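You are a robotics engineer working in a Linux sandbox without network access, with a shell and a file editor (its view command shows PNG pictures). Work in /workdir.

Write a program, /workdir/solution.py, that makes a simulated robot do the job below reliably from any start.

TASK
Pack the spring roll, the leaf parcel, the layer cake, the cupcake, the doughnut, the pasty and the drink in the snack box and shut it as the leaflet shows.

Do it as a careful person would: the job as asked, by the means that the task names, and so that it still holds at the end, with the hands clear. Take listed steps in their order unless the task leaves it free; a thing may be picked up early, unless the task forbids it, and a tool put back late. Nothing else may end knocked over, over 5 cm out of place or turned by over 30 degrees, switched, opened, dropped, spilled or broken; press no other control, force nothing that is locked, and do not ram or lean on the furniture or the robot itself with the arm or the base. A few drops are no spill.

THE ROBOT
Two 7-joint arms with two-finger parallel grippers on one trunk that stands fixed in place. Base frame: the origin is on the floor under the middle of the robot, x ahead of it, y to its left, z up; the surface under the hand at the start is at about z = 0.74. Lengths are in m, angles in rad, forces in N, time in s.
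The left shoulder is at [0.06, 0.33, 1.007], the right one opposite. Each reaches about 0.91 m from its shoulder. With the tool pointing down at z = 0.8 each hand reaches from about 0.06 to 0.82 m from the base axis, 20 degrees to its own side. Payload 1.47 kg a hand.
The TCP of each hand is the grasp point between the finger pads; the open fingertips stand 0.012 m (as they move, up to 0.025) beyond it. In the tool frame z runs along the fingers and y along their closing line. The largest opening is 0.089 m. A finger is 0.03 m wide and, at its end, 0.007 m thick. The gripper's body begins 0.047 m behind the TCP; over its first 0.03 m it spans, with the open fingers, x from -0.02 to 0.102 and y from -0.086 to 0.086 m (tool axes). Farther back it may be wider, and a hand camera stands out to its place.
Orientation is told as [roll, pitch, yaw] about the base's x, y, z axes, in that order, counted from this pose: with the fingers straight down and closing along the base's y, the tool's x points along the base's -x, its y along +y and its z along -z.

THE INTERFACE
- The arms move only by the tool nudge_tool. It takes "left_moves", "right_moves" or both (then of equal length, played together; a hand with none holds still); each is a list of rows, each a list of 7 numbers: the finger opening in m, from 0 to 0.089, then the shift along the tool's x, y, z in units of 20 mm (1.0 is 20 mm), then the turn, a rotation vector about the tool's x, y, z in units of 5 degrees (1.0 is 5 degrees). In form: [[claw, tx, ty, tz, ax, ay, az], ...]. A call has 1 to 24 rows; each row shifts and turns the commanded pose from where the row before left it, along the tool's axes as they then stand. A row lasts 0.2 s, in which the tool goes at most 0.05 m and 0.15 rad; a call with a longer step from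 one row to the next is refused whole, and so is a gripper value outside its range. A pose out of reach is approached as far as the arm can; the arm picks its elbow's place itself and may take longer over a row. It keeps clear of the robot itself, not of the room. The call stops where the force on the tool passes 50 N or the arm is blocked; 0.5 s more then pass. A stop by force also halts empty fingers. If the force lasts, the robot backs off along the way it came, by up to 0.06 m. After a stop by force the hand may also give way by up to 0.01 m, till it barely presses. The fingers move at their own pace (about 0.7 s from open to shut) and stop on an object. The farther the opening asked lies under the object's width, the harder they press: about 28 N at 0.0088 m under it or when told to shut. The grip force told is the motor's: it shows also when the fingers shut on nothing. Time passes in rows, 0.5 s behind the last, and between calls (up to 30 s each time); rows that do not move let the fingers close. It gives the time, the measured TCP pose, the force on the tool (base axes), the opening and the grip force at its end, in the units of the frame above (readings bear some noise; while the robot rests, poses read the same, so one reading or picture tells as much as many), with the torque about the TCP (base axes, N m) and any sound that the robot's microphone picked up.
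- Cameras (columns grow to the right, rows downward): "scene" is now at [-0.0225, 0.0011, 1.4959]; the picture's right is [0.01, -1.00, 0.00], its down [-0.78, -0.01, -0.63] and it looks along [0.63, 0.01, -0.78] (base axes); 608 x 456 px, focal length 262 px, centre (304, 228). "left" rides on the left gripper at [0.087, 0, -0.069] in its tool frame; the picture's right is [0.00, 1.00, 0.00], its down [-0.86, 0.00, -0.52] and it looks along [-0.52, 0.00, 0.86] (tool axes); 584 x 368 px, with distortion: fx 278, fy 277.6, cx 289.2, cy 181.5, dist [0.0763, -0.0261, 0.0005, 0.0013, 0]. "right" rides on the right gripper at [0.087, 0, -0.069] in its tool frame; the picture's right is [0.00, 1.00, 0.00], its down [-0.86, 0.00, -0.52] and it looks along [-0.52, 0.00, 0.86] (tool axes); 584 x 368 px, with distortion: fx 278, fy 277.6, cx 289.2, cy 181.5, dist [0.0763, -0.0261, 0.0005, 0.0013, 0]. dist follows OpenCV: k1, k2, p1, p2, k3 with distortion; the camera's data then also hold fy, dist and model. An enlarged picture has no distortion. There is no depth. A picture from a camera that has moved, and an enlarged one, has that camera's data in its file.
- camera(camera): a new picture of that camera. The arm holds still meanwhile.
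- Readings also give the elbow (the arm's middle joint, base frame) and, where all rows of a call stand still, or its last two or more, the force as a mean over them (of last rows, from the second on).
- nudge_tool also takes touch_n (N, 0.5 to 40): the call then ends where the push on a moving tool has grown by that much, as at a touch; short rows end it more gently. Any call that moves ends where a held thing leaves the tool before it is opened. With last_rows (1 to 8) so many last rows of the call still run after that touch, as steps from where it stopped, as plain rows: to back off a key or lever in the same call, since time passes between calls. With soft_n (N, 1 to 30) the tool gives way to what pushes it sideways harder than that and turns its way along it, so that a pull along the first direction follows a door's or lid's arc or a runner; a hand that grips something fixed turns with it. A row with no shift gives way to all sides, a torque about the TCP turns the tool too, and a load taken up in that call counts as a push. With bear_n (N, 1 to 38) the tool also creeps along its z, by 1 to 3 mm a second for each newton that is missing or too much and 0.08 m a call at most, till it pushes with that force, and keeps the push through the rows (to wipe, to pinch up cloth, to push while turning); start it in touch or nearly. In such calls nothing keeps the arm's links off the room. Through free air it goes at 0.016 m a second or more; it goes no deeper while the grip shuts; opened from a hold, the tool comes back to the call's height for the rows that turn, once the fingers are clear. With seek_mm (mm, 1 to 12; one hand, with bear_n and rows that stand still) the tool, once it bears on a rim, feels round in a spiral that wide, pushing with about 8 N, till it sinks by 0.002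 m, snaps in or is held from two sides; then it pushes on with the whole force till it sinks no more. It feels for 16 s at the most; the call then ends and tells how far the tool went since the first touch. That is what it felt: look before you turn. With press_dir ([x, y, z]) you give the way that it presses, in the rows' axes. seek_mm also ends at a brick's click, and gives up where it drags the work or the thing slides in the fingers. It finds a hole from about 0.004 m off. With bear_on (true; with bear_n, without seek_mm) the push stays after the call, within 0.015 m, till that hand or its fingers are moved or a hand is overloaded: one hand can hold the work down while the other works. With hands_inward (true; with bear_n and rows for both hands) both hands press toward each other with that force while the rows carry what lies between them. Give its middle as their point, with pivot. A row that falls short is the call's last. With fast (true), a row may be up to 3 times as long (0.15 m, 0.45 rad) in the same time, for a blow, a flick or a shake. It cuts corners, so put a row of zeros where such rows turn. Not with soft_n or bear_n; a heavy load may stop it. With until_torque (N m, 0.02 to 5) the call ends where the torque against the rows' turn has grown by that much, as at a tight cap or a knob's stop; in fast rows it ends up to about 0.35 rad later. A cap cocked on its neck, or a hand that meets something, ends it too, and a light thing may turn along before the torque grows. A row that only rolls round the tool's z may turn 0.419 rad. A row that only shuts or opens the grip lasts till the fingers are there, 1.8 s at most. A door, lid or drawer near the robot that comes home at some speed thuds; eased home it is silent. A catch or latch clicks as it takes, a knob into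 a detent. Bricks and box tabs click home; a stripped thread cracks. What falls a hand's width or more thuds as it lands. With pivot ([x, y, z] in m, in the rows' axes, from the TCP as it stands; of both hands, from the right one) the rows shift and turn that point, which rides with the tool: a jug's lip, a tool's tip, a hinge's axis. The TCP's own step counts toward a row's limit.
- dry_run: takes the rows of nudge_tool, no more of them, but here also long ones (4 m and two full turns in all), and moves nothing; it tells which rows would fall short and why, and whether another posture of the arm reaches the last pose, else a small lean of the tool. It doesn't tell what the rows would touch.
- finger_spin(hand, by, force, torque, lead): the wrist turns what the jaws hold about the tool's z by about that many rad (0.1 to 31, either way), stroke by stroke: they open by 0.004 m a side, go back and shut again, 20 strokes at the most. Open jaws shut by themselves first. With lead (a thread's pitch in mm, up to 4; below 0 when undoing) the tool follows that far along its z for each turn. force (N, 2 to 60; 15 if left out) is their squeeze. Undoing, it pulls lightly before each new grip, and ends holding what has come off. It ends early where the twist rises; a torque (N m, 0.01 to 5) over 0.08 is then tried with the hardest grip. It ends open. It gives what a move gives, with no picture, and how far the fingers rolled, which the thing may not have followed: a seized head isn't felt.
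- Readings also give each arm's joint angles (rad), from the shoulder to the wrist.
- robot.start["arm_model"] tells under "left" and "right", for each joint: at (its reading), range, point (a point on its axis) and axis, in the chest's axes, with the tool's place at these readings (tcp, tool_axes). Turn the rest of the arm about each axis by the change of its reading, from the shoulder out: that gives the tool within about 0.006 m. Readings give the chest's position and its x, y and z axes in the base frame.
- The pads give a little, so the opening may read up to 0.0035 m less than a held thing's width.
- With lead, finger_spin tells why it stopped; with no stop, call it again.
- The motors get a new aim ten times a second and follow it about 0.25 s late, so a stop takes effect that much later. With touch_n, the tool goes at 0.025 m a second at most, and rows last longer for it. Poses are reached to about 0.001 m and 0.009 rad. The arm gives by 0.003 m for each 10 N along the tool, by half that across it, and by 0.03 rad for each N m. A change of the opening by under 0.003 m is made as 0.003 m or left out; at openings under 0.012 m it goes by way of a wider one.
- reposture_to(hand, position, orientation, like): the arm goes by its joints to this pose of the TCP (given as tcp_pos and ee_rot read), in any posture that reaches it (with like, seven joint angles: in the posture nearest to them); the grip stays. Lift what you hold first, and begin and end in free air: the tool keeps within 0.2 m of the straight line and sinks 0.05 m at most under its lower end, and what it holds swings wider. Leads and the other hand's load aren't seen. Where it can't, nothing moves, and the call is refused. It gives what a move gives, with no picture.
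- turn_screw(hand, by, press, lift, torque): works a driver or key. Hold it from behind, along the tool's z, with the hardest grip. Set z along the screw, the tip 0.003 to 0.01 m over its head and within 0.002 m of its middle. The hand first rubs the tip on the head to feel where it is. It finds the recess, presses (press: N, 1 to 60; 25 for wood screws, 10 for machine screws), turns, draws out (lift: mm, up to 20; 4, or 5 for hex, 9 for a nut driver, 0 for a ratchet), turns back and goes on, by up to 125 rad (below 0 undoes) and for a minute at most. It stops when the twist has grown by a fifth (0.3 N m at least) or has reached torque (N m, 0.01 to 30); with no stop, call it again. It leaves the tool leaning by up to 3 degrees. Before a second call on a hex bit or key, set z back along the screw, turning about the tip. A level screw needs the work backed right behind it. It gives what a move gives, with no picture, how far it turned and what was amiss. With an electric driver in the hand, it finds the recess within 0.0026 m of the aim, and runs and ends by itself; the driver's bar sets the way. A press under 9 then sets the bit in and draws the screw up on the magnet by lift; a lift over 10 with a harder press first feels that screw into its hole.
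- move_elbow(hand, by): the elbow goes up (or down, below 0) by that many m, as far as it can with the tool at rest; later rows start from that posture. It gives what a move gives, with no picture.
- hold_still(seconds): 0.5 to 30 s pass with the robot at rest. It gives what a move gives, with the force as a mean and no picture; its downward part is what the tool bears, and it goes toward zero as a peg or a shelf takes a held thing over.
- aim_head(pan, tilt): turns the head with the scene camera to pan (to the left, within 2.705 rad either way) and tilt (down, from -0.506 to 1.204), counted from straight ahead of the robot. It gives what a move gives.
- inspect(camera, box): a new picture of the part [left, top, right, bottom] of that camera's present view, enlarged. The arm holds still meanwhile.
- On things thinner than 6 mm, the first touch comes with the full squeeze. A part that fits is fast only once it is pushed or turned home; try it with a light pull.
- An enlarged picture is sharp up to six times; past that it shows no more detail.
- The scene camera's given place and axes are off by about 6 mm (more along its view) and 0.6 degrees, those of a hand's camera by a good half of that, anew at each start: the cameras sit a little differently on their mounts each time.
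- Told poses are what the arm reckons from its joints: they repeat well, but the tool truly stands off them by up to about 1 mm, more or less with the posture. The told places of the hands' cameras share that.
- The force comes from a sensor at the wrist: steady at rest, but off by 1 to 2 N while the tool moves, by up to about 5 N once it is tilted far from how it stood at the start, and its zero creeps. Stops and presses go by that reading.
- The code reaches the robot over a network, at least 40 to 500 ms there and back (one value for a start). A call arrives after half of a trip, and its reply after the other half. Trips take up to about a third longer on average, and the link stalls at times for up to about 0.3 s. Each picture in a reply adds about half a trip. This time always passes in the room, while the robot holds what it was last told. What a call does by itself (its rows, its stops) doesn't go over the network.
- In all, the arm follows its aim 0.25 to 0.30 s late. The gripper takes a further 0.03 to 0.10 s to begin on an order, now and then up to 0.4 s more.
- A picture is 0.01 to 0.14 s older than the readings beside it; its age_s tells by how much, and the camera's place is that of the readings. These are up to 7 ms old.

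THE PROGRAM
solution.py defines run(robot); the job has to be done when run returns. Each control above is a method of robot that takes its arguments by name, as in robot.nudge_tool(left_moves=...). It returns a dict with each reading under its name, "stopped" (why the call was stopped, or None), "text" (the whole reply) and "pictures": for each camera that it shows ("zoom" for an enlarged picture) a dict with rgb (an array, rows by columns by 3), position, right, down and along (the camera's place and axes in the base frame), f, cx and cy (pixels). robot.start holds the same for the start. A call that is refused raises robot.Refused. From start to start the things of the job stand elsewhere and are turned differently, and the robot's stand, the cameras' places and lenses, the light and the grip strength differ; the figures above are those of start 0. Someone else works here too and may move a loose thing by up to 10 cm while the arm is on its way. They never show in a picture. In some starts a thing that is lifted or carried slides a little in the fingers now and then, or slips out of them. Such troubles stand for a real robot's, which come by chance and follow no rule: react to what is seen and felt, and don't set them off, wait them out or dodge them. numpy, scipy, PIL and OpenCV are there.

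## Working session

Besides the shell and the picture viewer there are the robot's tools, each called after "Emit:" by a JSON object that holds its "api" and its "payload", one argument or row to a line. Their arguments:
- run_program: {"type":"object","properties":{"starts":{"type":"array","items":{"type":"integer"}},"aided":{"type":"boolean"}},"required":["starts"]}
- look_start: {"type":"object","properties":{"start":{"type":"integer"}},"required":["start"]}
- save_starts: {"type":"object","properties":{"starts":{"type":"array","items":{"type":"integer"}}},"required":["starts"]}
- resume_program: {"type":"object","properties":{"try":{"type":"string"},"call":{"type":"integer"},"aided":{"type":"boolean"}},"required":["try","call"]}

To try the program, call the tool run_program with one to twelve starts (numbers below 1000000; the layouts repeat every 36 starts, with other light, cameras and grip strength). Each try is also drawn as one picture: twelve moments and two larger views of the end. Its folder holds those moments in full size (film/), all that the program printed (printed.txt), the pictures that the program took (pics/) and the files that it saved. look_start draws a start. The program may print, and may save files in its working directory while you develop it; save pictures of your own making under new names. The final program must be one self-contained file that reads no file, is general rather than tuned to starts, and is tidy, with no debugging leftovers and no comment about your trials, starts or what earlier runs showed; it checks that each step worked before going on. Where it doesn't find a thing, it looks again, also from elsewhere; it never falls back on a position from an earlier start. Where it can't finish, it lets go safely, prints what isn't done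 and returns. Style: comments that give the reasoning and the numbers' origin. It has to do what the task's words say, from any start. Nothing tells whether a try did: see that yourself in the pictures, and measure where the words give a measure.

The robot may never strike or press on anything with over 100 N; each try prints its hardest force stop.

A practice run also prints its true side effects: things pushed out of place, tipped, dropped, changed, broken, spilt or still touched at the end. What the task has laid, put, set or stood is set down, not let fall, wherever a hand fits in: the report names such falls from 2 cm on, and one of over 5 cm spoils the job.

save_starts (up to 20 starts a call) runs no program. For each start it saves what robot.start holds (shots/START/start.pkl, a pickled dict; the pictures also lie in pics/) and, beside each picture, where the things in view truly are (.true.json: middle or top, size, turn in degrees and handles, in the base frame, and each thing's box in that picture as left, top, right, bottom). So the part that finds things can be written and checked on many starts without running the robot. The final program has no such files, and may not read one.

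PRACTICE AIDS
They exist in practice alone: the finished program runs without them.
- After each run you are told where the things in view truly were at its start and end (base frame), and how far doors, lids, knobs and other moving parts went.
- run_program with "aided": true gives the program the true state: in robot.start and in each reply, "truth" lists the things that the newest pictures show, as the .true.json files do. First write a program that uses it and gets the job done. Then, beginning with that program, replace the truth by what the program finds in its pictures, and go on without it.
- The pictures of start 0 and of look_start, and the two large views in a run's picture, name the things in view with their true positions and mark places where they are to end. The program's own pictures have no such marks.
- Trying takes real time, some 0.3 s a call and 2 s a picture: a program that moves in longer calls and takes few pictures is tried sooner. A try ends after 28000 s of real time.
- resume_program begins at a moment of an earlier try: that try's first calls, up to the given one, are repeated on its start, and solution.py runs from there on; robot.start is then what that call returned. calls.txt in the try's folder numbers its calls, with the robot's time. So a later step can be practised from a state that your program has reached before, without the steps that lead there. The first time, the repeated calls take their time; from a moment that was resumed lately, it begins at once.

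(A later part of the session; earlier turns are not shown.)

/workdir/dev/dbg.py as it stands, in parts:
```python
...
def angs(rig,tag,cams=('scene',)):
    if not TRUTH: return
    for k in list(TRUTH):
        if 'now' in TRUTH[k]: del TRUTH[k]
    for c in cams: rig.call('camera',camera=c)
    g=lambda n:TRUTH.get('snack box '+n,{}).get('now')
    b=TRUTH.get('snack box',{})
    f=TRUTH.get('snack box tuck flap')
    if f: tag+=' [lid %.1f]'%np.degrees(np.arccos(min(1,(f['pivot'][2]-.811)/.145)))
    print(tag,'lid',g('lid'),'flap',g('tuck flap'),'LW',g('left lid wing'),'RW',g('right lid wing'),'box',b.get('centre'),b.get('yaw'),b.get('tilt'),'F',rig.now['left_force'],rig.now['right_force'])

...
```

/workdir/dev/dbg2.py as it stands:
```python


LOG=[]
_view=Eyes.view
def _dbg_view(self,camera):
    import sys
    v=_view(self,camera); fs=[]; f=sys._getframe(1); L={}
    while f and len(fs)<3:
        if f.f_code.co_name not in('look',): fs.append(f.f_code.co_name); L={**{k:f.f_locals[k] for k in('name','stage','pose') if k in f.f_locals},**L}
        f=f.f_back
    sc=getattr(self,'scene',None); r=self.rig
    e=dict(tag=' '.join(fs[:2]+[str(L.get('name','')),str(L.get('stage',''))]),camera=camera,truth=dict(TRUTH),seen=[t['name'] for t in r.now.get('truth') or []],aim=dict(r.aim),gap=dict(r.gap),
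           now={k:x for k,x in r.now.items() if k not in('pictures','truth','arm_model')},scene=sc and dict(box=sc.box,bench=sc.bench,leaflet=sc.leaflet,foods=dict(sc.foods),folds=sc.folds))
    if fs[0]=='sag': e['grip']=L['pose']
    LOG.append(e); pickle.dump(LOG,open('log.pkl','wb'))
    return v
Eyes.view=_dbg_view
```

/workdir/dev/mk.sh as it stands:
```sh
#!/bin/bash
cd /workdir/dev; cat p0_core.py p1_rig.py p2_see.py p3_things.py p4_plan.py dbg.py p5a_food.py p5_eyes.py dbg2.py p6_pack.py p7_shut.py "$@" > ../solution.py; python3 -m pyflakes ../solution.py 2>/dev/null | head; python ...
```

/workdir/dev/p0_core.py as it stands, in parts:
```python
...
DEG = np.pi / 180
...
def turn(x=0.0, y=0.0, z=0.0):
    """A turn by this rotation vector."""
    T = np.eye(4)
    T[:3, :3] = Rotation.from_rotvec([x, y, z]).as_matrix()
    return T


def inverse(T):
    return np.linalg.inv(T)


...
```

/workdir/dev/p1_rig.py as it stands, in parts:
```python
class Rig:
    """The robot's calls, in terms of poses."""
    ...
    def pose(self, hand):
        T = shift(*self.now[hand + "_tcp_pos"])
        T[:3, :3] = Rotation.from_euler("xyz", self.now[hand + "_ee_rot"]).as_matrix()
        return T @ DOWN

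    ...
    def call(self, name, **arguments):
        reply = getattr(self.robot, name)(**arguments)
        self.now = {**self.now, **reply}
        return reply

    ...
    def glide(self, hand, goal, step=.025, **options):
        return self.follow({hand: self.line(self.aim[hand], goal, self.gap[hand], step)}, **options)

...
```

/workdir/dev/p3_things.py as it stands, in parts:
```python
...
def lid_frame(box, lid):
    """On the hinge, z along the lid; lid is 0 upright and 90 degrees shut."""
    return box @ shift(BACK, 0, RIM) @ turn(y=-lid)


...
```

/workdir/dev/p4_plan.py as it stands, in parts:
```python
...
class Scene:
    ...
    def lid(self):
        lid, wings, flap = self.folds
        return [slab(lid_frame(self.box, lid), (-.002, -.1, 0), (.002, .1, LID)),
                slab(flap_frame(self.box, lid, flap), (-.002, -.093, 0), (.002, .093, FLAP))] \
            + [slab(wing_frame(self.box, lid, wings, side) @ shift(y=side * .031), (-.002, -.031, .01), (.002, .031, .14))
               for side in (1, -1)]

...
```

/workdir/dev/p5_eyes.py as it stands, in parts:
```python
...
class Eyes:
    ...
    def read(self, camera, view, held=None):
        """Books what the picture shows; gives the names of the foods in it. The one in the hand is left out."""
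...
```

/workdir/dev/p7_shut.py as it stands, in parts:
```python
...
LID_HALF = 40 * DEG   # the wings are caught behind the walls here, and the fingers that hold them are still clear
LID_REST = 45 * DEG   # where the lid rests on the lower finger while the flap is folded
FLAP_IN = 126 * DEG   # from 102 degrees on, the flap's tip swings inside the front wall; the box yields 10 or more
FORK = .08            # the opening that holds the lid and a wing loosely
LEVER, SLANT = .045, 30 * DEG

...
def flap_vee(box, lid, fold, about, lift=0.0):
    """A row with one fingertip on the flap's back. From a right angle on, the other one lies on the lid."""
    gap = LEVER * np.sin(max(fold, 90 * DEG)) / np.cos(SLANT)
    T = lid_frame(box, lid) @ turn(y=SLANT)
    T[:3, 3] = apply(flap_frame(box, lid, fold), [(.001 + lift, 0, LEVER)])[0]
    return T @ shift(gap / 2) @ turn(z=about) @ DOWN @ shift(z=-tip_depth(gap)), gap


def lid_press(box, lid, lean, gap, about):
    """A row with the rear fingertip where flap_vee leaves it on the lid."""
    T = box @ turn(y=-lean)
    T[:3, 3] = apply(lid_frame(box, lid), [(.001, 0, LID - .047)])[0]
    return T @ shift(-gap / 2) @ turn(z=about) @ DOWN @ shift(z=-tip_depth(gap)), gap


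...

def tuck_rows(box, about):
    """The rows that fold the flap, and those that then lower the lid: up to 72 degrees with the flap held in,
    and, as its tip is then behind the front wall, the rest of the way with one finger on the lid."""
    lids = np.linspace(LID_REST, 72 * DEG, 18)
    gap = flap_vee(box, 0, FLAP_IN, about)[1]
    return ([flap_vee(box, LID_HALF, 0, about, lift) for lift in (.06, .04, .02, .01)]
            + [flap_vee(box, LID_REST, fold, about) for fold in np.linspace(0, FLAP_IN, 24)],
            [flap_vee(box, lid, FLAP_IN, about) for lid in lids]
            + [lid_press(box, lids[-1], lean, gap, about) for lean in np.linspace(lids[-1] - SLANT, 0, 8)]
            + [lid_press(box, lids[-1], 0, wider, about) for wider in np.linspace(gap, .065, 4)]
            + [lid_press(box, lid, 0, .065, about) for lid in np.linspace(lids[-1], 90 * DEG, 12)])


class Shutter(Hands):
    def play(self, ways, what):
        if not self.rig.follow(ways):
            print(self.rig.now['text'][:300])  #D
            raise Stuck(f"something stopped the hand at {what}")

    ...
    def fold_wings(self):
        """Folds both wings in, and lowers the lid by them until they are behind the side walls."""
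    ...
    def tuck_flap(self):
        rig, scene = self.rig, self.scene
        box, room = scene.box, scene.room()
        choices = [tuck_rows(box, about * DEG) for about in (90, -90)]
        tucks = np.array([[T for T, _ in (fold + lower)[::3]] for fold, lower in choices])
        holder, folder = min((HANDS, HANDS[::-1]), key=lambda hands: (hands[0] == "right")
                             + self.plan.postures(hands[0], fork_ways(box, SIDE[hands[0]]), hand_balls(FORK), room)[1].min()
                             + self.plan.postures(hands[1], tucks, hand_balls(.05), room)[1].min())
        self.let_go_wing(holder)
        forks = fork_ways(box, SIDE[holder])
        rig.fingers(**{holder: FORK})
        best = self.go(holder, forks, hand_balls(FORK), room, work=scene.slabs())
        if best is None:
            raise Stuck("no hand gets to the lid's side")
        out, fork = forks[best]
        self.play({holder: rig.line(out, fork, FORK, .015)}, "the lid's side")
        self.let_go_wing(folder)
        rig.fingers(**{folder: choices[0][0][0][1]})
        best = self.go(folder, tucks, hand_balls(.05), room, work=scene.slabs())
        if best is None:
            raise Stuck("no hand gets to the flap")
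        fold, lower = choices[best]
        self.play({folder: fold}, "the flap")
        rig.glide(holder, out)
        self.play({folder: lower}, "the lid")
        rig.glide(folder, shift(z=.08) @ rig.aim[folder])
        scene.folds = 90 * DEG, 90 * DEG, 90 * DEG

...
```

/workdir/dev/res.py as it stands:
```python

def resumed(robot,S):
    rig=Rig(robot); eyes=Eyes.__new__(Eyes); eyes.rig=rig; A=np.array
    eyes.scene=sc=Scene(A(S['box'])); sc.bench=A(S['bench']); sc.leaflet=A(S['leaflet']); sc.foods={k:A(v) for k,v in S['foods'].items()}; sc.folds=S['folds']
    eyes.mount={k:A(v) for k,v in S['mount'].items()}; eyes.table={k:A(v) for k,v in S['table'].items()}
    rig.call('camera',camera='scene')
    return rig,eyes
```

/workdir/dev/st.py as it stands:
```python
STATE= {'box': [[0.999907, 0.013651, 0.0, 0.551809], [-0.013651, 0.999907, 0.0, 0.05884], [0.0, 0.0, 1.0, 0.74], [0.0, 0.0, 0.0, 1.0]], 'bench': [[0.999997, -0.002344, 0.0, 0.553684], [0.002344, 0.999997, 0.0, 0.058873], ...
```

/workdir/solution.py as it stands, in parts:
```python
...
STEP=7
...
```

```bash
cd /workdir/dev; python3 - <<'E'
def sub(f,a,b):
    s=open(f).read(); assert s.count(a)==1,(f,a,s.count(a)); open(f,'w').write(s.replace(a,b))
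sub('p7_shut.py','LEVER, SLANT = .045, 30 * DEG','LEVER = .045          # from the flap\'s crease to each fingertip')
sub('p7_shut.py','''    """A row with one fingertip on the flap's back. From a right angle on, the other one lies on the lid."""
    gap = LEVER * np.sin(max(fold, 90 * DEG)) / np.cos(SLANT)
    T = lid_frame(box, lid) @ turn(y=SLANT)
''','''    """A row with one fingertip on the flap's back. From a right angle on, the other one lies on the lid.
    The hand points along the middle of that V, so neither slides on the card: that would drag the box away."""
    half = (np.pi - max(fold, 90 * DEG)) / 2
    T, gap = lid_frame(box, lid) @ turn(y=half), 2 * LEVER * np.sin(half)
''')
sub('p7_shut.py','LID - .047','LID - LEVER')
sub('p7_shut.py','lids[-1] - SLANT','lids[-1] - (np.pi - FLAP_IN) / 2')
sub('dbg.py',"""    print(tag,'lid',g('lid'),'flap',g('tuck flap'),'LW',g('left lid wing'),'RW',g('right lid wing'),'box',b.get('centre'),b.get('yaw'),b.get('tilt'),'F',rig.now['left_force'],rig.now['right_force'])""",
"""    print(tag,'flap',g('tuck flap'),'W',g('left lid wing'),g('right lid wing'),'box',*b.get('centre')[:2],b.get('yaw'),b.get('tilt'),'F',*rig.now['left_force'],'|',*rig.now['right_force'])""")
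E
cat > e15.py <<'E'

_play=Shutter.play
def _p(self,ways,what):
    n=max(map(len,ways.values())); STEP={'the flap':4,'the lid':9}.get(what,99)
    for i in range(0,n,STEP):
        _play(self,{h:w[i:i+STEP] for h,w in ways.items()},what)
        if STEP<99 and (i>8 or what=='the lid') and i<30: angs(self.rig,'%s %d'%(what,i))
Shutter.play=_p
def run(robot):
    rig,eyes=resumed(robot,STATE); S=Shutter(rig,eyes)
    S.fold_wings(); S.tuck_flap()
    angs(rig,'free')
E
./mk.sh res.py st.py e15.py
```

```text
(no output)
```

Emit:
{"api": "resume_program", "payload": {
  "try": "037_start43",
  "call": 294,
  "aided": true
}}

```text
start 43: the program ran to its end; ended at 602 s after 49 calls; force stops 0; side effects: none; picture: runs/039_start43/film.png
truly, at the start (base frame, m): spring roll middle [0.408, -0.116, 0.753], turned 26.0 degrees; snack box inside top [0.559, 0.06, 0.742], turned -90.0 degrees; leaf parcel middle [0.55, -0.15, 0.752], turned 174.0 degrees; layer cake middle [0.716, 0.138, 0.752], turned 109.0 degrees; cupcake middle [0.39, 0.15, 0.759], turned 48.0 degrees; doughnut middle [0.479, 0.341, 0.751], turned 77.0 degrees; pasty middle [0.796, 0.249, 0.75], turned 93.0 degrees; drink middle [0.658, 0.335, 0.76], turned -170.0 degrees; snack box middle [0.555, 0.06, 0.741], turned -90.0 degrees; snack box right lid wing middle [0.629, -0.065, 0.886], turned to 0.0 degrees (shut 90.0, open 0.0); snack box tuck flap middle [0.629, 0.06, 0.988], turned to 0.0 degrees (shut 90.0, open 0.0); snack box right wall top middle [0.555, -0.044, 0.811], turned to 90.0 degrees (shut 90.0, open 0.0); snack box right front ear middle [0.515, -0.044, 0.774], turned to 89.6 degrees (shut 90.0, open 0.0); snack box lid middle [0.629, 0.06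, 0.883], turned to 0.0 degrees (shut 90.0, open 0.0); snack box right outer wall middle [0.555, -0.046, 0.776], turned to 89.6 degrees (shut 90.0, open 0.0); snack box right inner wall middle [0.555, -0.041, 0.776], turned to 90.0 degrees (shut 90.0, open 0.0)
truly, at the end (base frame, m): spring roll middle [0.546, 0.13, 0.755], turned -2.0 degrees; doughnut middle [0.602, 0.081, 0.753], turned 47.0 degrees; pasty middle [0.533, 0.076, 0.752], turned -2.0 degrees; snack box middle [0.561, 0.057, 0.741], turned -91.0 degrees; snack box right wall top middle [0.559, -0.047, 0.811], turned to 89.9 degrees (shut 90.0, open 0.0); snack box right lid wing middle [0.556, -0.041, 0.784], turned to 88.8 degrees (shut 90.0, open 0.0); snack box right front ear middle [0.519, -0.046, 0.775], turned to 89.6 degrees (shut 90.0, open 0.0); snack box right outer wall middle [0.559, -0.049, 0.776], turned to 89.6 degrees (shut 90.0, open 0.0); snack box lid middle [0.561, 0.057, 0.811], turned to 89.1 degrees (shut 90.0, open 0.0); snack box tuck flap middle [0.489, 0.058, 0.778], turned to 90.6 degrees (shut 90.0, open 0.0); snack box front wall middle [0.487, 0.058, 0.776], turned to 89.2 degrees (shut 90.0, open 0.0); snack box left wall top middle [0.563, 0.161, 0.811], turned to 90.0 degrees (shut 90.0, open 0.0); snack box left lid wing middle [0.56, 0.155, 0.784], turned to 88.6 degrees (shut 90.0, open 0.0); snack box left inner wall middle [0.562, 0.158, 0.776], turned to 89.9 degrees (shut 90.0, open 0.0); snack box left outer wall middle [0.563, 0.163, 0.776], turned to 89.6 degrees (shut 90.0, open 0.0); snack box back wall middle [0.634, 0.056, 0.776], turned to 91.1 degrees (shut 90.0, open 0.0)
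truly, parts that move: snack box right lid wing turns from 90 (shut) to 0 (open) degrees: 0 at the start, 0 to 95.1 on the way, 88.8 at the end; snack box tuck flap turns from 90 (shut) to 0 (open) degrees: 0 at the start, 0 to 123.1 on the way, 90.6 at the end; snack box right wall top turns from 90 (shut) to 0 (open) degrees: 90 at the start, 89.9 to 90.1 on the way, 89.9 at the end; snack box right front ear turns from 90 (shut) to 0 (open) degrees: 89.6 at the start, 89.6 to 89.6 on the way, 89.6 at the end; snack box lid turns from 90 (shut) to 0 (open) degrees: 0 at the start, 0 to 89.1 on the way, 89.1 at the end; snack box right outer wall turns from 90 (shut) to 0 (open) degrees: 89.6 at the start, 89.6 to 89.7 on the way, 89.6 at the end; snack box right inner wall turns from 90 (shut) to 0 (open) degrees: 90 at the start, 89.8 to 90 on the way, 89.8 at the end; snack box left wall top turns from 90 (shut) to 0 (open) degrees: 90.2 at the start, 90 to 90.2 on the way, 90 at the end
the flap 12 [lid 45.3] flap 57.4 W 88.1 88.1 box 0.552 0.057 -90.0 0 F 0.1 0.5 2.9 | -0.2 -0.3 -2.8
the flap 16 [lid 45.3] flap 80.1 W 88.1 88.1 box 0.552 0.057 -90.0 0 F -1.6 -0.1 2.2 | 0.0 0.0 -1.6
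the flap 20 [lid 46.9] flap 97.5 W 88.2 88.2 box 0.557 0.057 -91.0 0 F -0.4 0.0 1.9 | -0.1 0.0 -1.7
the flap 24 [lid 46.9] flap 123.0 W 88.2 88.2 box 0.557 0.057 -90.0 0 F -0.2 -0.4 1.9 | -0.2 0.2 -2.0
the lid 0 [lid 59.8] flap 122.6 W None 88.4 box 0.557 0.057 -90.0 0 F -1.4 0.3 1.8 | 0.7 0.3 -0.5
the lid 9 [lid 73.2] flap 121.3 W None 88.7 box 0.558 0.057 -90.0 0 F -1.3 0.0 1.4 | 0.6 0.2 -0.7
the lid 18 [lid 73.2] flap 102.1 W None 88.7 box 0.561 0.057 -91.0 0 F -0.2 0.5 0.2 | 0.8 0.2 -0.6
the lid 27 [lid 80.9] flap 98.2 W None 88.8 box 0.561 0.057 -91.0 0 F 0.0 0.0 1.1 | 0.6 0.3 -0.5
free [lid 90.0] flap 90.6 W None 88.8 box 0.561 0.057 -91.0 0 F -0.5 0.6 0.1 | 0.7 0.3 -0.6
```

```bash
cd /workdir/dev; python3 - <<'E'
def sub(f,a,b):
    s=open(f).read(); assert s.count(a)==1,(f,a,s.count(a)); open(f,'w').write(s.replace(a,b))
sub('p7_shut.py','''LID_REST = 45 * DEG   # where the lid rests on the lower finger while the flap is folded
''','''LID_REST = 45 * DEG   # where the lid comes to rest on the lower finger of the hand that then takes it over
LID_STEEP = 36 * DEG  # the flap is folded here: those 3 N then press the box on the table more than along it
''')
sub('p7_shut.py','''def tuck_rows(box, about):''','''FOLDING = [(np.interp(fold, [10 * DEG, 60 * DEG], [LID_REST, LID_STEEP]), fold) for fold in np.linspace(0, FLAP_IN, 24)]


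def tuck_rows(box, about):''')
sub('p7_shut.py','''    """The rows that fold the flap, and those that then lower the lid: up to 72 degrees with the flap held in,
    and, as its tip is then behind the front wall, the rest of the way with one finger on the lid."""
    lids = np.linspace(LID_REST, 72 * DEG, 18)''','''    """The rows that come down on the flap, that fold it, and that lower the lid: up to 72 degrees with the flap
    held in, and, as its tip is then behind the front wall, the rest of the way with one finger on the lid."""
    lids = np.linspace(LID_STEEP, 72 * DEG, 20)''')
sub('p7_shut.py','''for lift in (.06, .04, .02, .01)]
            + [flap_vee(box, LID_REST, fold, about) for fold in np.linspace(0, FLAP_IN, 24)],''','''for lift in (.06, .04, .02, .01)],
            [flap_vee(box, lid, fold, about) for lid, fold in FOLDING],''')
sub('p7_shut.py','''[[T for T, _ in (fold + lower)[::3]] for fold, lower in choices]''','''[[T for T, _ in chain(*rows)][::3] for rows in choices]''')
sub('p7_shut.py','''        fold, lower = choices[best]
        self.play({folder: fold}, "the flap")
        rig.glide(holder, out)
''','''        down, fold, lower = choices[best]
        self.play({folder: down}, "the flap")
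        swings = [lid_frame(box, lid) @ inverse(lid_frame(box, LID_REST)) for lid, _ in FOLDING]
        self.play({folder: fold, holder: [(swing @ fork, FORK) for swing in swings]}, "the flap")
        rig.glide(holder, swings[-1] @ out)
''')
E
sed -i "s/(i>8 or/(i>4 or/" e15.py; ./mk.sh res.py st.py e15.py
```

```text
(no output)
```

Emit:
{"api": "resume_program", "payload": {
  "try": "037_start43",
  "call": 294,
  "aided": true
}}

```text
start 43: the program ran to its end; ended at 599 s after 48 calls; force stops 0; side effects: none; picture: runs/040_start43/film.png
truly, at the start (base frame, m): spring roll middle [0.408, -0.116, 0.753], turned 26.0 degrees; snack box inside top [0.559, 0.06, 0.742], turned -90.0 degrees; leaf parcel middle [0.55, -0.15, 0.752], turned 174.0 degrees; layer cake middle [0.716, 0.138, 0.752], turned 109.0 degrees; cupcake middle [0.39, 0.15, 0.759], turned 48.0 degrees; doughnut middle [0.479, 0.341, 0.751], turned 77.0 degrees; pasty middle [0.796, 0.249, 0.75], turned 93.0 degrees; drink middle [0.658, 0.335, 0.76], turned -170.0 degrees; snack box middle [0.555, 0.06, 0.741], turned -90.0 degrees; snack box right lid wing middle [0.629, -0.065, 0.886], turned to 0.0 degrees (shut 90.0, open 0.0); snack box tuck flap middle [0.629, 0.06, 0.988], turned to 0.0 degrees (shut 90.0, open 0.0); snack box right wall top middle [0.555, -0.044, 0.811], turned to 90.0 degrees (shut 90.0, open 0.0); snack box right front ear middle [0.515, -0.044, 0.774], turned to 89.6 degrees (shut 90.0, open 0.0); snack box lid middle [0.629, 0.06, 0.883], turned to 0.0 degrees (shut 90.0, open 0.0); snack box right outer wall middle [0.555, -0.046, 0.776], turned to 89.6 degrees (shut 90.0, open 0.0); snack box right inner wall middle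 [0.555, -0.041, 0.776], turned to 90.0 degrees (shut 90.0, open 0.0)
truly, at the end (base frame, m): spring roll middle [0.536, 0.135, 0.755], turned 7.0 degrees; snack box inside top [0.565, 0.065, 0.742], turned -83.0 degrees; doughnut middle [0.599, 0.095, 0.753], turned 56.0 degrees; pasty middle [0.531, 0.08, 0.752], turned 7.0 degrees; snack box middle [0.561, 0.065, 0.741], turned -83.0 degrees; snack box right wall top middle [0.575, -0.038, 0.811], turned to 89.9 degrees (shut 90.0, open 0.0); snack box tuck flap middle [0.458, 0.051, 0.811], turned to 1.4 degrees (shut 90.0, open 0.0); snack box lid middle [0.561, 0.065, 0.811], turned to 88.8 degrees (shut 90.0, open 0.0); snack box right lid wing middle [0.571, -0.033, 0.784], turned to 88.7 degrees (shut 90.0, open 0.0); snack box right outer wall middle [0.575, -0.04, 0.776], turned to 89.6 degrees (shut 90.0, open 0.0); snack box front wall middle [0.489, 0.055, 0.776], turned to 90.4 degrees (shut 90.0, open 0.0); snack box left wall top middle [0.548, 0.168, 0.811], turned to 90.0 degrees (shut 90.0, open 0.0); snack box left lid wing middle [0.546, 0.162, 0.784], turned to 88.5 degrees (shut 90.0, open 0.0); snack box left inner wall middle [0.548, 0.165, 0.776], turned to 90.0 degrees (shut 90.0, open 0.0); snack box left outer wall middle [0.548, 0.17, 0.776], turned to 89.6 degrees (shut 90.0, open 0.0); snack box back wall middle [0.634, 0.074, 0.776], turned to 90.8 degrees (shut 90.0, open 0.0)
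truly, parts that move: snack box right lid wing turns from 90 (shut) to 0 (open) degrees: 0 at the start, 0 to 95.2 on the way, 88.7 at the end; snack box tuck flap turns from 90 (shut) to 0 (open) degrees: 0 at the start, 0 to 13.1 on the way, 1.4 at the end; snack box right wall top turns from 90 (shut) to 0 (open) degrees: 90 at the start, 89.9 to 90.1 on the way, 89.9 at the end; snack box right front ear turns from 90 (shut) to 0 (open) degrees: 89.6 at the start, 89.6 to 89.6 on the way, 89.6 at the end; snack box lid turns from 90 (shut) to 0 (open) degrees: 0 at the start, -0.1 to 88.8 on the way, 88.8 at the end; snack box right outer wall turns from 90 (shut) to 0 (open) degrees: 89.6 at the start, 89.6 to 89.7 on the way, 89.6 at the end; snack box right inner wall turns from 90 (shut) to 0 (open) degrees: 90 at the start, 89.8 to 90 on the way, 89.9 at the end; snack box left wall top turns from 90 (shut) to 0 (open) degrees: 90.2 at the start, 90 to 90.2 on the way, 90 at the end
the flap 8 [lid 51.6] flap 3.7 W 88.3 88.3 box 0.561 0.065 -83.0 0 F 0.0 0.7 0.5 | 0.7 0.3 -0.7
the flap 12 [lid 55.1] flap 2.8 W 88.3 88.3 box 0.561 0.065 -83.0 0 F 0.0 0.6 0.7 | 0.7 0.3 -0.6
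the flap 16 [lid 57.9] flap 2.2 W 88.3 88.4 box 0.561 0.065 -83.0 0 F -0.4 0.3 0.2 | 0.7 0.3 -0.8
the flap 20 [lid 58.4] flap 1.9 W 88.3 88.4 box 0.561 0.065 -83.0 0 F 0.4 0.2 0.3 | 0.7 0.2 -0.5
the lid 0 [lid 72.3] flap 1.9 W 88.5 88.6 box 0.561 0.065 -83.0 0 F 0.7 0.1 0.7 | 0.7 0.5 -0.7
the lid 9 [lid 88.0] flap 1.9 W 88.6 88.8 box 0.561 0.065 -83.0 0 F -0.2 -0.4 0.4 | 0.8 0.5 -0.6
the lid 18 [lid 89.6] flap 1.3 W None 88.7 box 0.561 0.065 -83.0 0 F 0.0 0.5 -0.4 | 0.5 0.4 -0.6
the lid 27 [lid 89.6] flap 1.3 W None 88.7 box 0.561 0.065 -83.0 0 F -0.3 0.5 0.2 | 0.4 0.3 -0.8
free [lid 89.6] flap 1.4 W None 88.7 box 0.561 0.065 -83.0 0 F -0.5 0.4 0.1 | 0.3 0.1 -0.7
```

```bash
cd /workdir/dev; for r in 039 040; do tail -n +295 ../runs/${r}_start43/calls.txt | head -40 | awk '{printf "%s %s %s; ",$1,$2,substr($4,1,4)}'; echo; done; cat > e16.py <<'E'

_c=Rig.call
ON=[False]
def _cc(self,name,**a):
    import sys
    r=_c(self,name,**a)
    if ON[0] and name!='camera':
        f=sys._getframe(1); fs=[]
        while f and len(fs)<6: fs.append(f.f_code.co_name); f=f.f_back
        now=self.now; angs(self,' '.join(x for x in fs if x not in('play','follow','_cc','<genexpr>','run','<module>','tuck_flap'))[:28]+' '+(a.get('hand','')+''.join(k[0] for k in a if 'moves' in k))); self.now=now
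    return r
Rig.call=_cc
_play=Shutter.play
def _p(self,ways,what):
    if len(ways)==2 and what=='the flap': raise SystemExit
    _play(self,ways,what)
Shutter.play=_p
def run(robot):
    rig,eyes=resumed(robot,STATE); S=Shutter(rig,eyes)
    S.fold_wings(); ON[0]=True
    try: S.tuck_flap()
    except SystemExit: pass
E
./mk.sh res.py st.py e16.py
```

```text
295 519.8 came; 296 520.9 nudg; 297 523.2 repo; 298 525.0 repo; 299 526.9 repo; 300 528.0 repo; 301 528.2 came; 302 529.5 came; 303 533.8 nudg; 304 535.2 nudg; 305 540.7 nudg; 306 544.9 nudg; 307 546.3 nudg; 308 547.6 nudg; 309 549.1 nudg; 310 551.3 repo; 311 555.1 repo; 312 556.2 repo; 313 558.0 nudg; 314 559.4 nudg; 315 560.7 nudg; 316 562.0 nudg; 317 565.0 repo; 318 567.4 repo; 319 570.2 repo; 320 572.5 nudg; 321 574.0 nudg; 322 575.6 nudg; 323 577.2 nudg; 324 577.4 came; 325 579.0 nudg; 326 579.3 came; 327 581.5 nudg; 328 581.7 came; 329 583.3 nudg; 330 583.5 came; 331 585.0 nudg; 332 587.6 nudg; 333 587.9 came; 334 590.5 nudg; 
295 519.8 came; 296 520.9 nudg; 297 523.2 repo; 298 525.0 repo; 299 526.7 repo; 300 527.9 repo; 301 528.1 came; 302 529.3 came; 303 533.4 nudg; 304 534.8 nudg; 305 540.5 nudg; 306 544.7 nudg; 307 546.1 nudg; 308 547.5 nudg; 309 549.0 nudg; 310 551.1 repo; 311 554.9 repo; 312 556.1 repo; 313 557.8 nudg; 314 559.0 nudg; 315 560.4 nudg; 316 561.5 nudg; 317 564.3 repo; 318 566.9 repo; 319 569.1 repo; 320 570.7 nudg; 321 572.2 nudg; 322 573.8 nudg; 323 575.4 nudg; 324 575.6 came; 325 577.2 nudg; 326 577.5 came; 327 579.1 nudg; 328 579.3 came; 329 581.0 nudg; 330 581.2 came; 331 582.7 nudg; 332 585.3 nudg; 333 585.5 came; 334 588.2 nudg; 
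```

Emit:
{"api": "resume_program", "payload": {
  "try": "037_start43",
  "call": 294,
  "aided": true
}}

```text
start 43: the program ran to its end; ended at 584 s after 44 calls; force stops 0; side effects: snack box flap is still touched; picture: runs/041_start43/film.png
truly, at the start (base frame, m): spring roll middle [0.408, -0.116, 0.753], turned 26.0 degrees; snack box inside top [0.559, 0.06, 0.742], turned -90.0 degrees; leaf parcel middle [0.55, -0.15, 0.752], turned 174.0 degrees; layer cake middle [0.716, 0.138, 0.752], turned 109.0 degrees; cupcake middle [0.39, 0.15, 0.759], turned 48.0 degrees; doughnut middle [0.479, 0.341, 0.751], turned 77.0 degrees; pasty middle [0.796, 0.249, 0.75], turned 93.0 degrees; drink middle [0.658, 0.335, 0.76], turned -170.0 degrees; snack box middle [0.555, 0.06, 0.741], turned -90.0 degrees; snack box right lid wing middle [0.629, -0.065, 0.886], turned to 0.0 degrees (shut 90.0, open 0.0); snack box tuck flap middle [0.629, 0.06, 0.988], turned to 0.0 degrees (shut 90.0, open 0.0); snack box right wall top middle [0.555, -0.044, 0.811], turned to 90.0 degrees (shut 90.0, open 0.0); snack box right front ear middle [0.515, -0.044, 0.774], turned to 89.6 degrees (shut 90.0, open 0.0); snack box lid middle [0.629, 0.06, 0.883], turned to 0.0 degrees (shut 90.0, open 0.0); snack box right outer wall middle [0.555, -0.046, 0.776], turned to 89.6 degrees (shut 90.0, open 0.0); snack box right inner wall middle [0.555, -0.041, 0.776], turned to 90.0 degrees (shut 90.0, open 0.0)
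truly, at the end (base frame, m): spring roll middle [0.536, 0.13, 0.755], turned -2.0 degrees; leaf parcel middle [0.586, -0.016, 0.754], turned 179.0 degrees; layer cake middle [0.513, -0.017, 0.754], turned -1.0 degrees; cupcake middle [0.593, 0.028, 0.761], turned -12.0 degrees; doughnut middle [0.592, 0.081, 0.753], turned 48.0 degrees; pasty middle [0.524, 0.076, 0.752], turned -2.0 degrees; drink middle [0.522, 0.028, 0.762], turned 158.0 degrees; snack box middle [0.551, 0.057, 0.741], turned -91.0 degrees; snack box right lid wing middle [0.555, -0.042, 0.854], turned to 87.1 degrees (shut 90.0, open 0.0); snack box tuck flap middle [0.515, 0.058, 0.951], turned to 3.3 degrees (shut 90.0, open 0.0); snack box right wall top middle [0.55, -0.047, 0.811], turned to 89.9 degrees (shut 90.0, open 0.0); snack box right outer wall middle [0.55, -0.049, 0.776], turned to 89.6 degrees (shut 90.0, open 0.0); snack box right front ear middle [0.51, -0.046, 0.774], turned to 89.6 degrees (shut 90.0, open 0.0); snack box lid middle [0.58, 0.057, 0.869], turned to 36.1 degrees (shut 90.0, open 0.0); snack box front wall middle [0.478, 0.058, 0.776], turned to 90.0 degrees (shut 90.0, open 0.0); snack box left lid wing middle [0.558, 0.156, 0.854], turned to 87.1 degrees (shut 90.0, open 0.0)
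truly, parts that move: snack box right lid wing turns from 90 (shut) to 0 (open) degrees: 0 at the start, 0 to 95 on the way, 87.1 at the end; snack box tuck flap turns from 90 (shut) to 0 (open) degrees: 0 at the start, 0 to 3.3 on the way, 3.3 at the end; snack box right wall top turns from 90 (shut) to 0 (open) degrees: 90 at the start, 89.9 to 90.1 on the way, 89.9 at the end; snack box right front ear turns from 90 (shut) to 0 (open) degrees: 89.6 at the start, 89.6 to 89.6 on the way, 89.6 at the end; snack box lid turns from 90 (shut) to 0 (open) degrees: 0 at the start, 0 to 38.6 on the way, 36.1 at the end; snack box right outer wall turns from 90 (shut) to 0 (open) degrees: 89.6 at the start, 89.6 to 89.7 on the way, 89.6 at the end; snack box right inner wall turns from 90 (shut) to 0 (open) degrees: 90 at the start, 89.8 to 90 on the way, 89.8 at the end; snack box left wall top turns from 90 (shut) to 0 (open) degrees: 90.2 at the start, 90 to 90.2 on the way, 90 at the end
fingers let_go_wing r [lid 40.0] flap -0.0 W 93.2 87.5 box 0.553 0.057 -90.0 0 F 0.0 -0.9 1.4 | 0.5 0.5 0.4
glide let_go_wing r [lid 40.0] flap -0.0 W 93.2 87.5 box 0.552 0.057 -90.0 0 F -0.4 -1.8 2.0 | 0.7 0.5 -0.1
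fingers r [lid 40.0] flap -0.0 W 93.2 87.5 box 0.552 0.057 -90.0 0 F -0.4 -1.6 1.6 | 0.6 0.2 -0.1
swing travel go right [lid 40.0] flap -0.0 W 93.3 None box 0.552 0.057 -90.0 0 F -0.8 -0.8 1.9 | 0.8 0.4 0.0
swing travel go right [lid 40.0] flap -0.0 W 93.4 None box 0.552 0.057 -90.0 0 F -1.3 0.0 2.3 | 0.1 0.1 -0.1
swing travel go right [lid 40.0] flap -0.0 W 93.4 87.5 box 0.552 0.058 -90.0 0 F -1.5 0.4 2.1 | 0.4 0.4 -0.8
swing travel go right [lid 40.0] flap -0.0 W 93.4 87.5 box 0.552 0.058 -90.0 0 F 0.1 -0.3 0.9 | 0.5 0.7 -0.9
swing travel go right [lid 40.0] flap -0.0 W 93.4 87.5 box 0.552 0.058 -90.0 0 F -0.3 0.1 1.2 | 0.1 0.3 -1.1
_p r flap None W 93.4 87.5 box 0.552 0.058 -90.0 0 F -0.4 0.1 1.5 | 0.9 0.3 -0.9
fingers let_go_wing l flap None W 87.0 87.0 box 0.552 0.058 -90.0 0 F -0.4 -0.2 -0.5 | 1.5 0.6 -0.4
glide let_go_wing l [lid 36.9] flap -0.0 W 87.0 87.0 box 0.552 0.057 -91.0 0 F -0.4 -0.6 -0.4 | 1.3 0.4 -0.8
fingers l [lid 36.9] flap -0.0 W 87.0 87.0 box 0.552 0.057 -91.0 0 F -0.4 -0.1 -0.3 | 1.1 0.3 -0.8
swing travel go left [lid 36.9] flap -0.0 W None 87.0 box 0.552 0.057 -91.0 0 F -0.4 -0.3 -0.2 | 1.2 0.2 -0.2
swing travel go left [lid 36.2] flap -0.0 W None 87.0 box 0.552 0.057 -91.0 0 F -0.5 0.2 -0.5 | 1.4 0.5 -0.5
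swing travel go left [lid 36.2] flap -0.0 W None 87.0 box 0.552 0.057 -91.0 0 F -0.2 0.7 0.0 | 0.8 0.0 -0.6
_p l [lid 37.5] flap 3.3 W None 87.1 box 0.551 0.057 -91.0 0 F 0.7 0.4 0.2 | 0.4 0.5 -0.8
```

```bash
cd /workdir; ls runs/040_start43/film runs/040_start43/pics | tr '\n' ' '; for r in 039 040 041; do tail -n +309 runs/${r}_start43/calls.txt | head -30 | grep -v camera| awk '{printf "%s %s; ",$2,substr($4,1,4)}'; echo; done
```

```text
runs/040_start43/film: 00_518s.png 01_520s.png 02_547s.png 03_576s.png 04_577s.png 05_579s.png 06_586s.png 07_588s.png 08_591s.png 09_594s.png 10_598s.png 11_599s.png  runs/040_start43/pics: 341_scene.json 341_scene.png 347_left.json 347_left.png 348_right.json 348_right.png 371_scene.json 371_scene.png 373_scene.json 373_scene.png 375_scene.json 375_scene.png 377_scene.json 377_scene.png 380_scene.json 380_scene.png 382_scene.json 382_scene.png 384_scene.json 384_scene.png 386_scene.json 386_scene.png 389_scene.json 389_scene.png 549.1 nudg; 551.3 repo; 555.1 repo; 556.2 repo; 558.0 nudg; 559.4 nudg; 560.7 nudg; 562.0 nudg; 565.0 repo; 567.4 repo; 570.2 repo; 572.5 nudg; 574.0 nudg; 575.6 nudg; 577.2 nudg; 579.0 nudg; 581.5 nudg; 583.3 nudg; 585.0 nudg; 587.6 nudg; 590.5 nudg; 593.4 nudg; 594.5 nudg; 
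549.0 nudg; 551.1 repo; 554.9 repo; 556.1 repo; 557.8 nudg; 559.0 nudg; 560.4 nudg; 561.5 nudg; 564.3 repo; 566.9 repo; 569.1 repo; 570.7 nudg; 572.2 nudg; 573.8 nudg; 575.4 nudg; 577.2 nudg; 579.1 nudg; 581.0 nudg; 582.7 nudg; 585.3 nudg; 588.2 nudg; 591.1 nudg; 594.0 nudg; 
551.7 nudg; 553.6 nudg; 556.0 repo; 558.6 repo; 561.3 repo; 562.9 repo; 564.3 repo; 566.6 nudg; 568.1 nudg; 569.8 nudg; 571.3 nudg; 574.5 repo; 578.0 repo; 581.2 repo; 583.1 nudg; 
```

View /workdir/runs/040_start43/film.png

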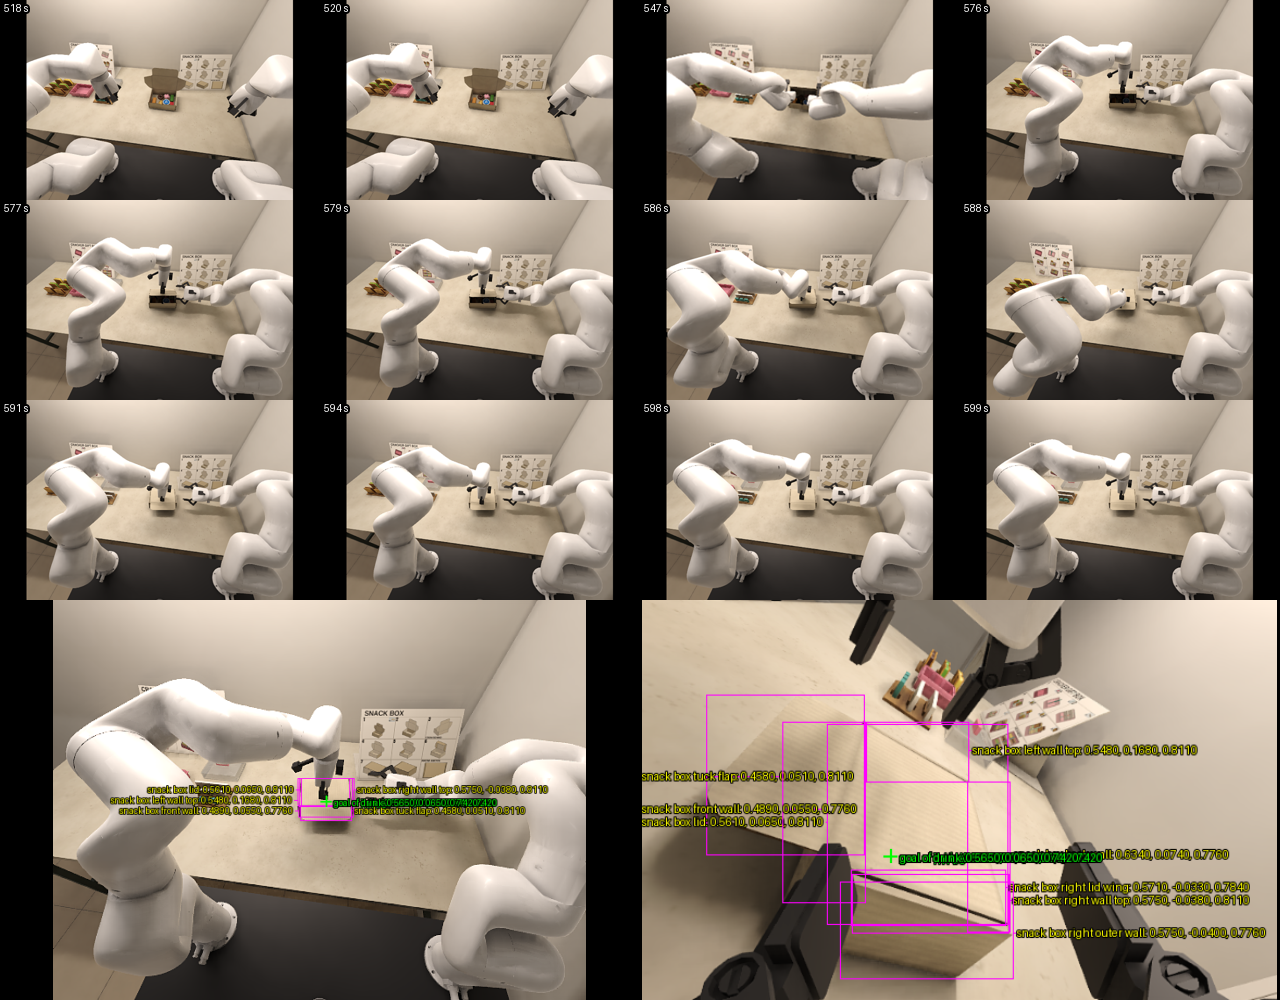

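```bash
cd /workdir/dev; cat > e17.py <<'E'

_play=Shutter.play
def _p(self,ways,what):
    if len(ways)==2 and what=='the flap':
        angs(self.rig,'down'); print({h:(self.rig.aim[h][:3,2].round(2)) for h in ways})
        for i in range(0,12,2):
            _play(self,{h:w[i:i+2] for h,w in ways.items()},what); angs(self.rig,'%d'%i)
            print('    off',[((self.rig.pose(h)-self.rig.aim[h])[:3,3]*1e3).round(1) for h in ways])
            if i in(0,4,8): self.rig.call('camera',camera='right')
        raise SystemExit
    _play(self,ways,what)
Shutter.play=_p
def run(robot):
    rig,eyes=resumed(robot,STATE); S=Shutter(rig,eyes)
    S.fold_wings()
    try: S.tuck_flap()
    except SystemExit: pass
E
./mk.sh res.py st.py e17.py
```

```text
(no output)
```

Emit:
{"api": "resume_program", "payload": {
  "try": "037_start43",
  "call": 294,
  "aided": true
}}

```text
start 43: the program ran to its end; ended at 588 s after 43 calls; force stops 0; side effects: snack box flap is still touched; picture: runs/042_start43/film.png
truly, at the start (base frame, m): spring roll middle [0.408, -0.116, 0.753], turned 26.0 degrees; snack box inside top [0.559, 0.06, 0.742], turned -90.0 degrees; leaf parcel middle [0.55, -0.15, 0.752], turned 174.0 degrees; layer cake middle [0.716, 0.138, 0.752], turned 109.0 degrees; cupcake middle [0.39, 0.15, 0.759], turned 48.0 degrees; doughnut middle [0.479, 0.341, 0.751], turned 77.0 degrees; pasty middle [0.796, 0.249, 0.75], turned 93.0 degrees; drink middle [0.658, 0.335, 0.76], turned -170.0 degrees; snack box middle [0.555, 0.06, 0.741], turned -90.0 degrees; snack box right lid wing middle [0.629, -0.065, 0.886], turned to 0.0 degrees (shut 90.0, open 0.0); snack box tuck flap middle [0.629, 0.06, 0.988], turned to 0.0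 degrees (shut 90.0, open 0.0); snack box right wall top middle [0.555, -0.044, 0.811], turned to 90.0 degrees (shut 90.0, open 0.0); snack box right front ear middle [0.515, -0.044, 0.774], turned to 89.6 degrees (shut 90.0, open 0.0); snack box lid middle [0.629, 0.06, 0.883], turned to 0.0 degrees (shut 90.0, open 0.0); snack box right outer wall middle [0.555, -0.046, 0.776], turned to 89.6 degrees (shut 90.0, open 0.0); snack box right inner wall middle [0.555, -0.041, 0.776], turned to 90.0 degrees (shut 90.0, open 0.0)
truly, at the end (base frame, m): spring roll middle [0.537, 0.134, 0.755], turned 7.0 degrees; snack box inside top [0.566, 0.065, 0.742], turned -83.0 degrees; leaf parcel middle [0.607, -0.003, 0.754], turned -172.0 degrees; layer cake middle [0.535, -0.015, 0.754], turned 8.0 degrees; cupcake middle [0.607, 0.042, 0.761], turned -3.0 degrees; doughnut middle [0.599, 0.094, 0.753], turned 56.0 degrees; pasty middle [0.532, 0.079, 0.752], turned 7.0 degrees; drink middle [0.538, 0.032, 0.762], turned 167.0 degrees; snack box middle [0.562, 0.064, 0.741], turned -83.0 degrees; snack box tuck flap middle [0.495, 0.055, 0.919], turned to 4.4 degrees (shut 90.0, open 0.0); snack box right lid wing middle [0.571, -0.034, 0.837], turned to 88.3 degrees (shut 90.0, open 0.0); snack box right wall top middle [0.575, -0.039, 0.811], turned to 89.9 degrees (shut 90.0, open 0.0); snack box lid middle [0.577, 0.066, 0.856], turned to 50.2 degrees (shut 90.0, open 0.0); snack box right inner wall middle [0.575, -0.036, 0.776], turned to 89.8 degrees (shut 90.0, open 0.0); snack box left lid wing middle [0.546, 0.161, 0.837], turned to 88.3 degrees (shut 90.0, open 0.0); snack box front wall middle [0.489, 0.054, 0.776], turned to 90.0 degrees (shut 90.0, open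 0.0)
truly, parts that move: snack box right lid wing turns from 90 (shut) to 0 (open) degrees: 0 at the start, 0 to 95.2 on the way, 88.3 at the end; snack box tuck flap turns from 90 (shut) to 0 (open) degrees: 0 at the start, 0 to 14.6 on the way, 4.4 at the end; snack box right wall top turns from 90 (shut) to 0 (open) degrees: 90 at the start, 89.9 to 90.1 on the way, 89.9 at the end; snack box right front ear turns from 90 (shut) to 0 (open) degrees: 89.6 at the start, 89.6 to 89.6 on the way, 89.6 at the end; snack box lid turns from 90 (shut) to 0 (open) degrees: 0 at the start, -0.1 to 50.2 on the way, 50.2 at the end; snack box right outer wall turns from 90 (shut) to 0 (open) degrees: 89.6 at the start, 89.6 to 89.7 on the way, 89.6 at the end; snack box right inner wall turns from 90 (shut) to 0 (open) degrees: 90 at the start, 89.8 to 90 on the way, 89.8 at the end; snack box left wall top turns from 90 (shut) to 0 (open) degrees: 90.2 at the start, 90.1 to 90.2 on the way, 90.1 at the end
down [lid 36.9] flap 2.6 W None 87.1 box 0.551 0.057 -91.0 0 F 0.1 0.6 0.2 | 0.5 0.2 -1.1
{'left': array([-0.09,  0.  , -1.  ]), 'right': array([0.01, 1.  , 0.  ])}
0 [lid 44.7] flap 8.1 W None 88.1 box 0.551 0.057 -91.0 0 F 1.1 0.0 1.0 | 0.5 0.4 -2.3
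    off [array([0.9, 0.3, 0.6]), array([-0.4, -0.1, -0.6])]
2 [lid 44.7] flap 12.9 W 88.0 88.1 box 0.552 0.058 -90.0 0 F 0.8 0.9 2.2 | -0.3 0.3 -4.3
    off [array([ 0.6, -0.2,  1.1]), array([ 0.1, -0.2, -0.5])]
4 [lid 45.3] flap 13.4 W 88.1 88.1 box 0.555 0.06 -87.0 0 F 0.5 1.0 2.4 | -0.5 0.6 -3.6
    off [array([1.1, 0.3, 1.5]), array([-0.3,  0.2, -0. ])]
6 [lid 46.4] flap 14.6 W 88.2 88.2 box 0.558 0.062 -85.0 0 F 0.6 1.2 2.4 | -0.5 0.3 -3.1
    off [array([0.6, 0.1, 1. ]), array([-0.3, -0. ,  0.3])]
8 [lid 51.1] flap 5.2 W None 88.3 box 0.562 0.064 -83.0 0 F 0.0 0.4 0.3 | 0.2 0.4 -0.7
    off [array([ 0.4, -0.2, -0.1]), array([-0.2, -0.1, -0.1])]
10 [lid 51.6] flap 4.4 W 88.3 88.3 box 0.562 0.064 -83.0 0 F 0.1 0.8 0.6 | 0.6 0.2 -0.8
    off [array([0.1, 0.1, 0.5]), array([-0.1,  0.4, -0.8])]
```

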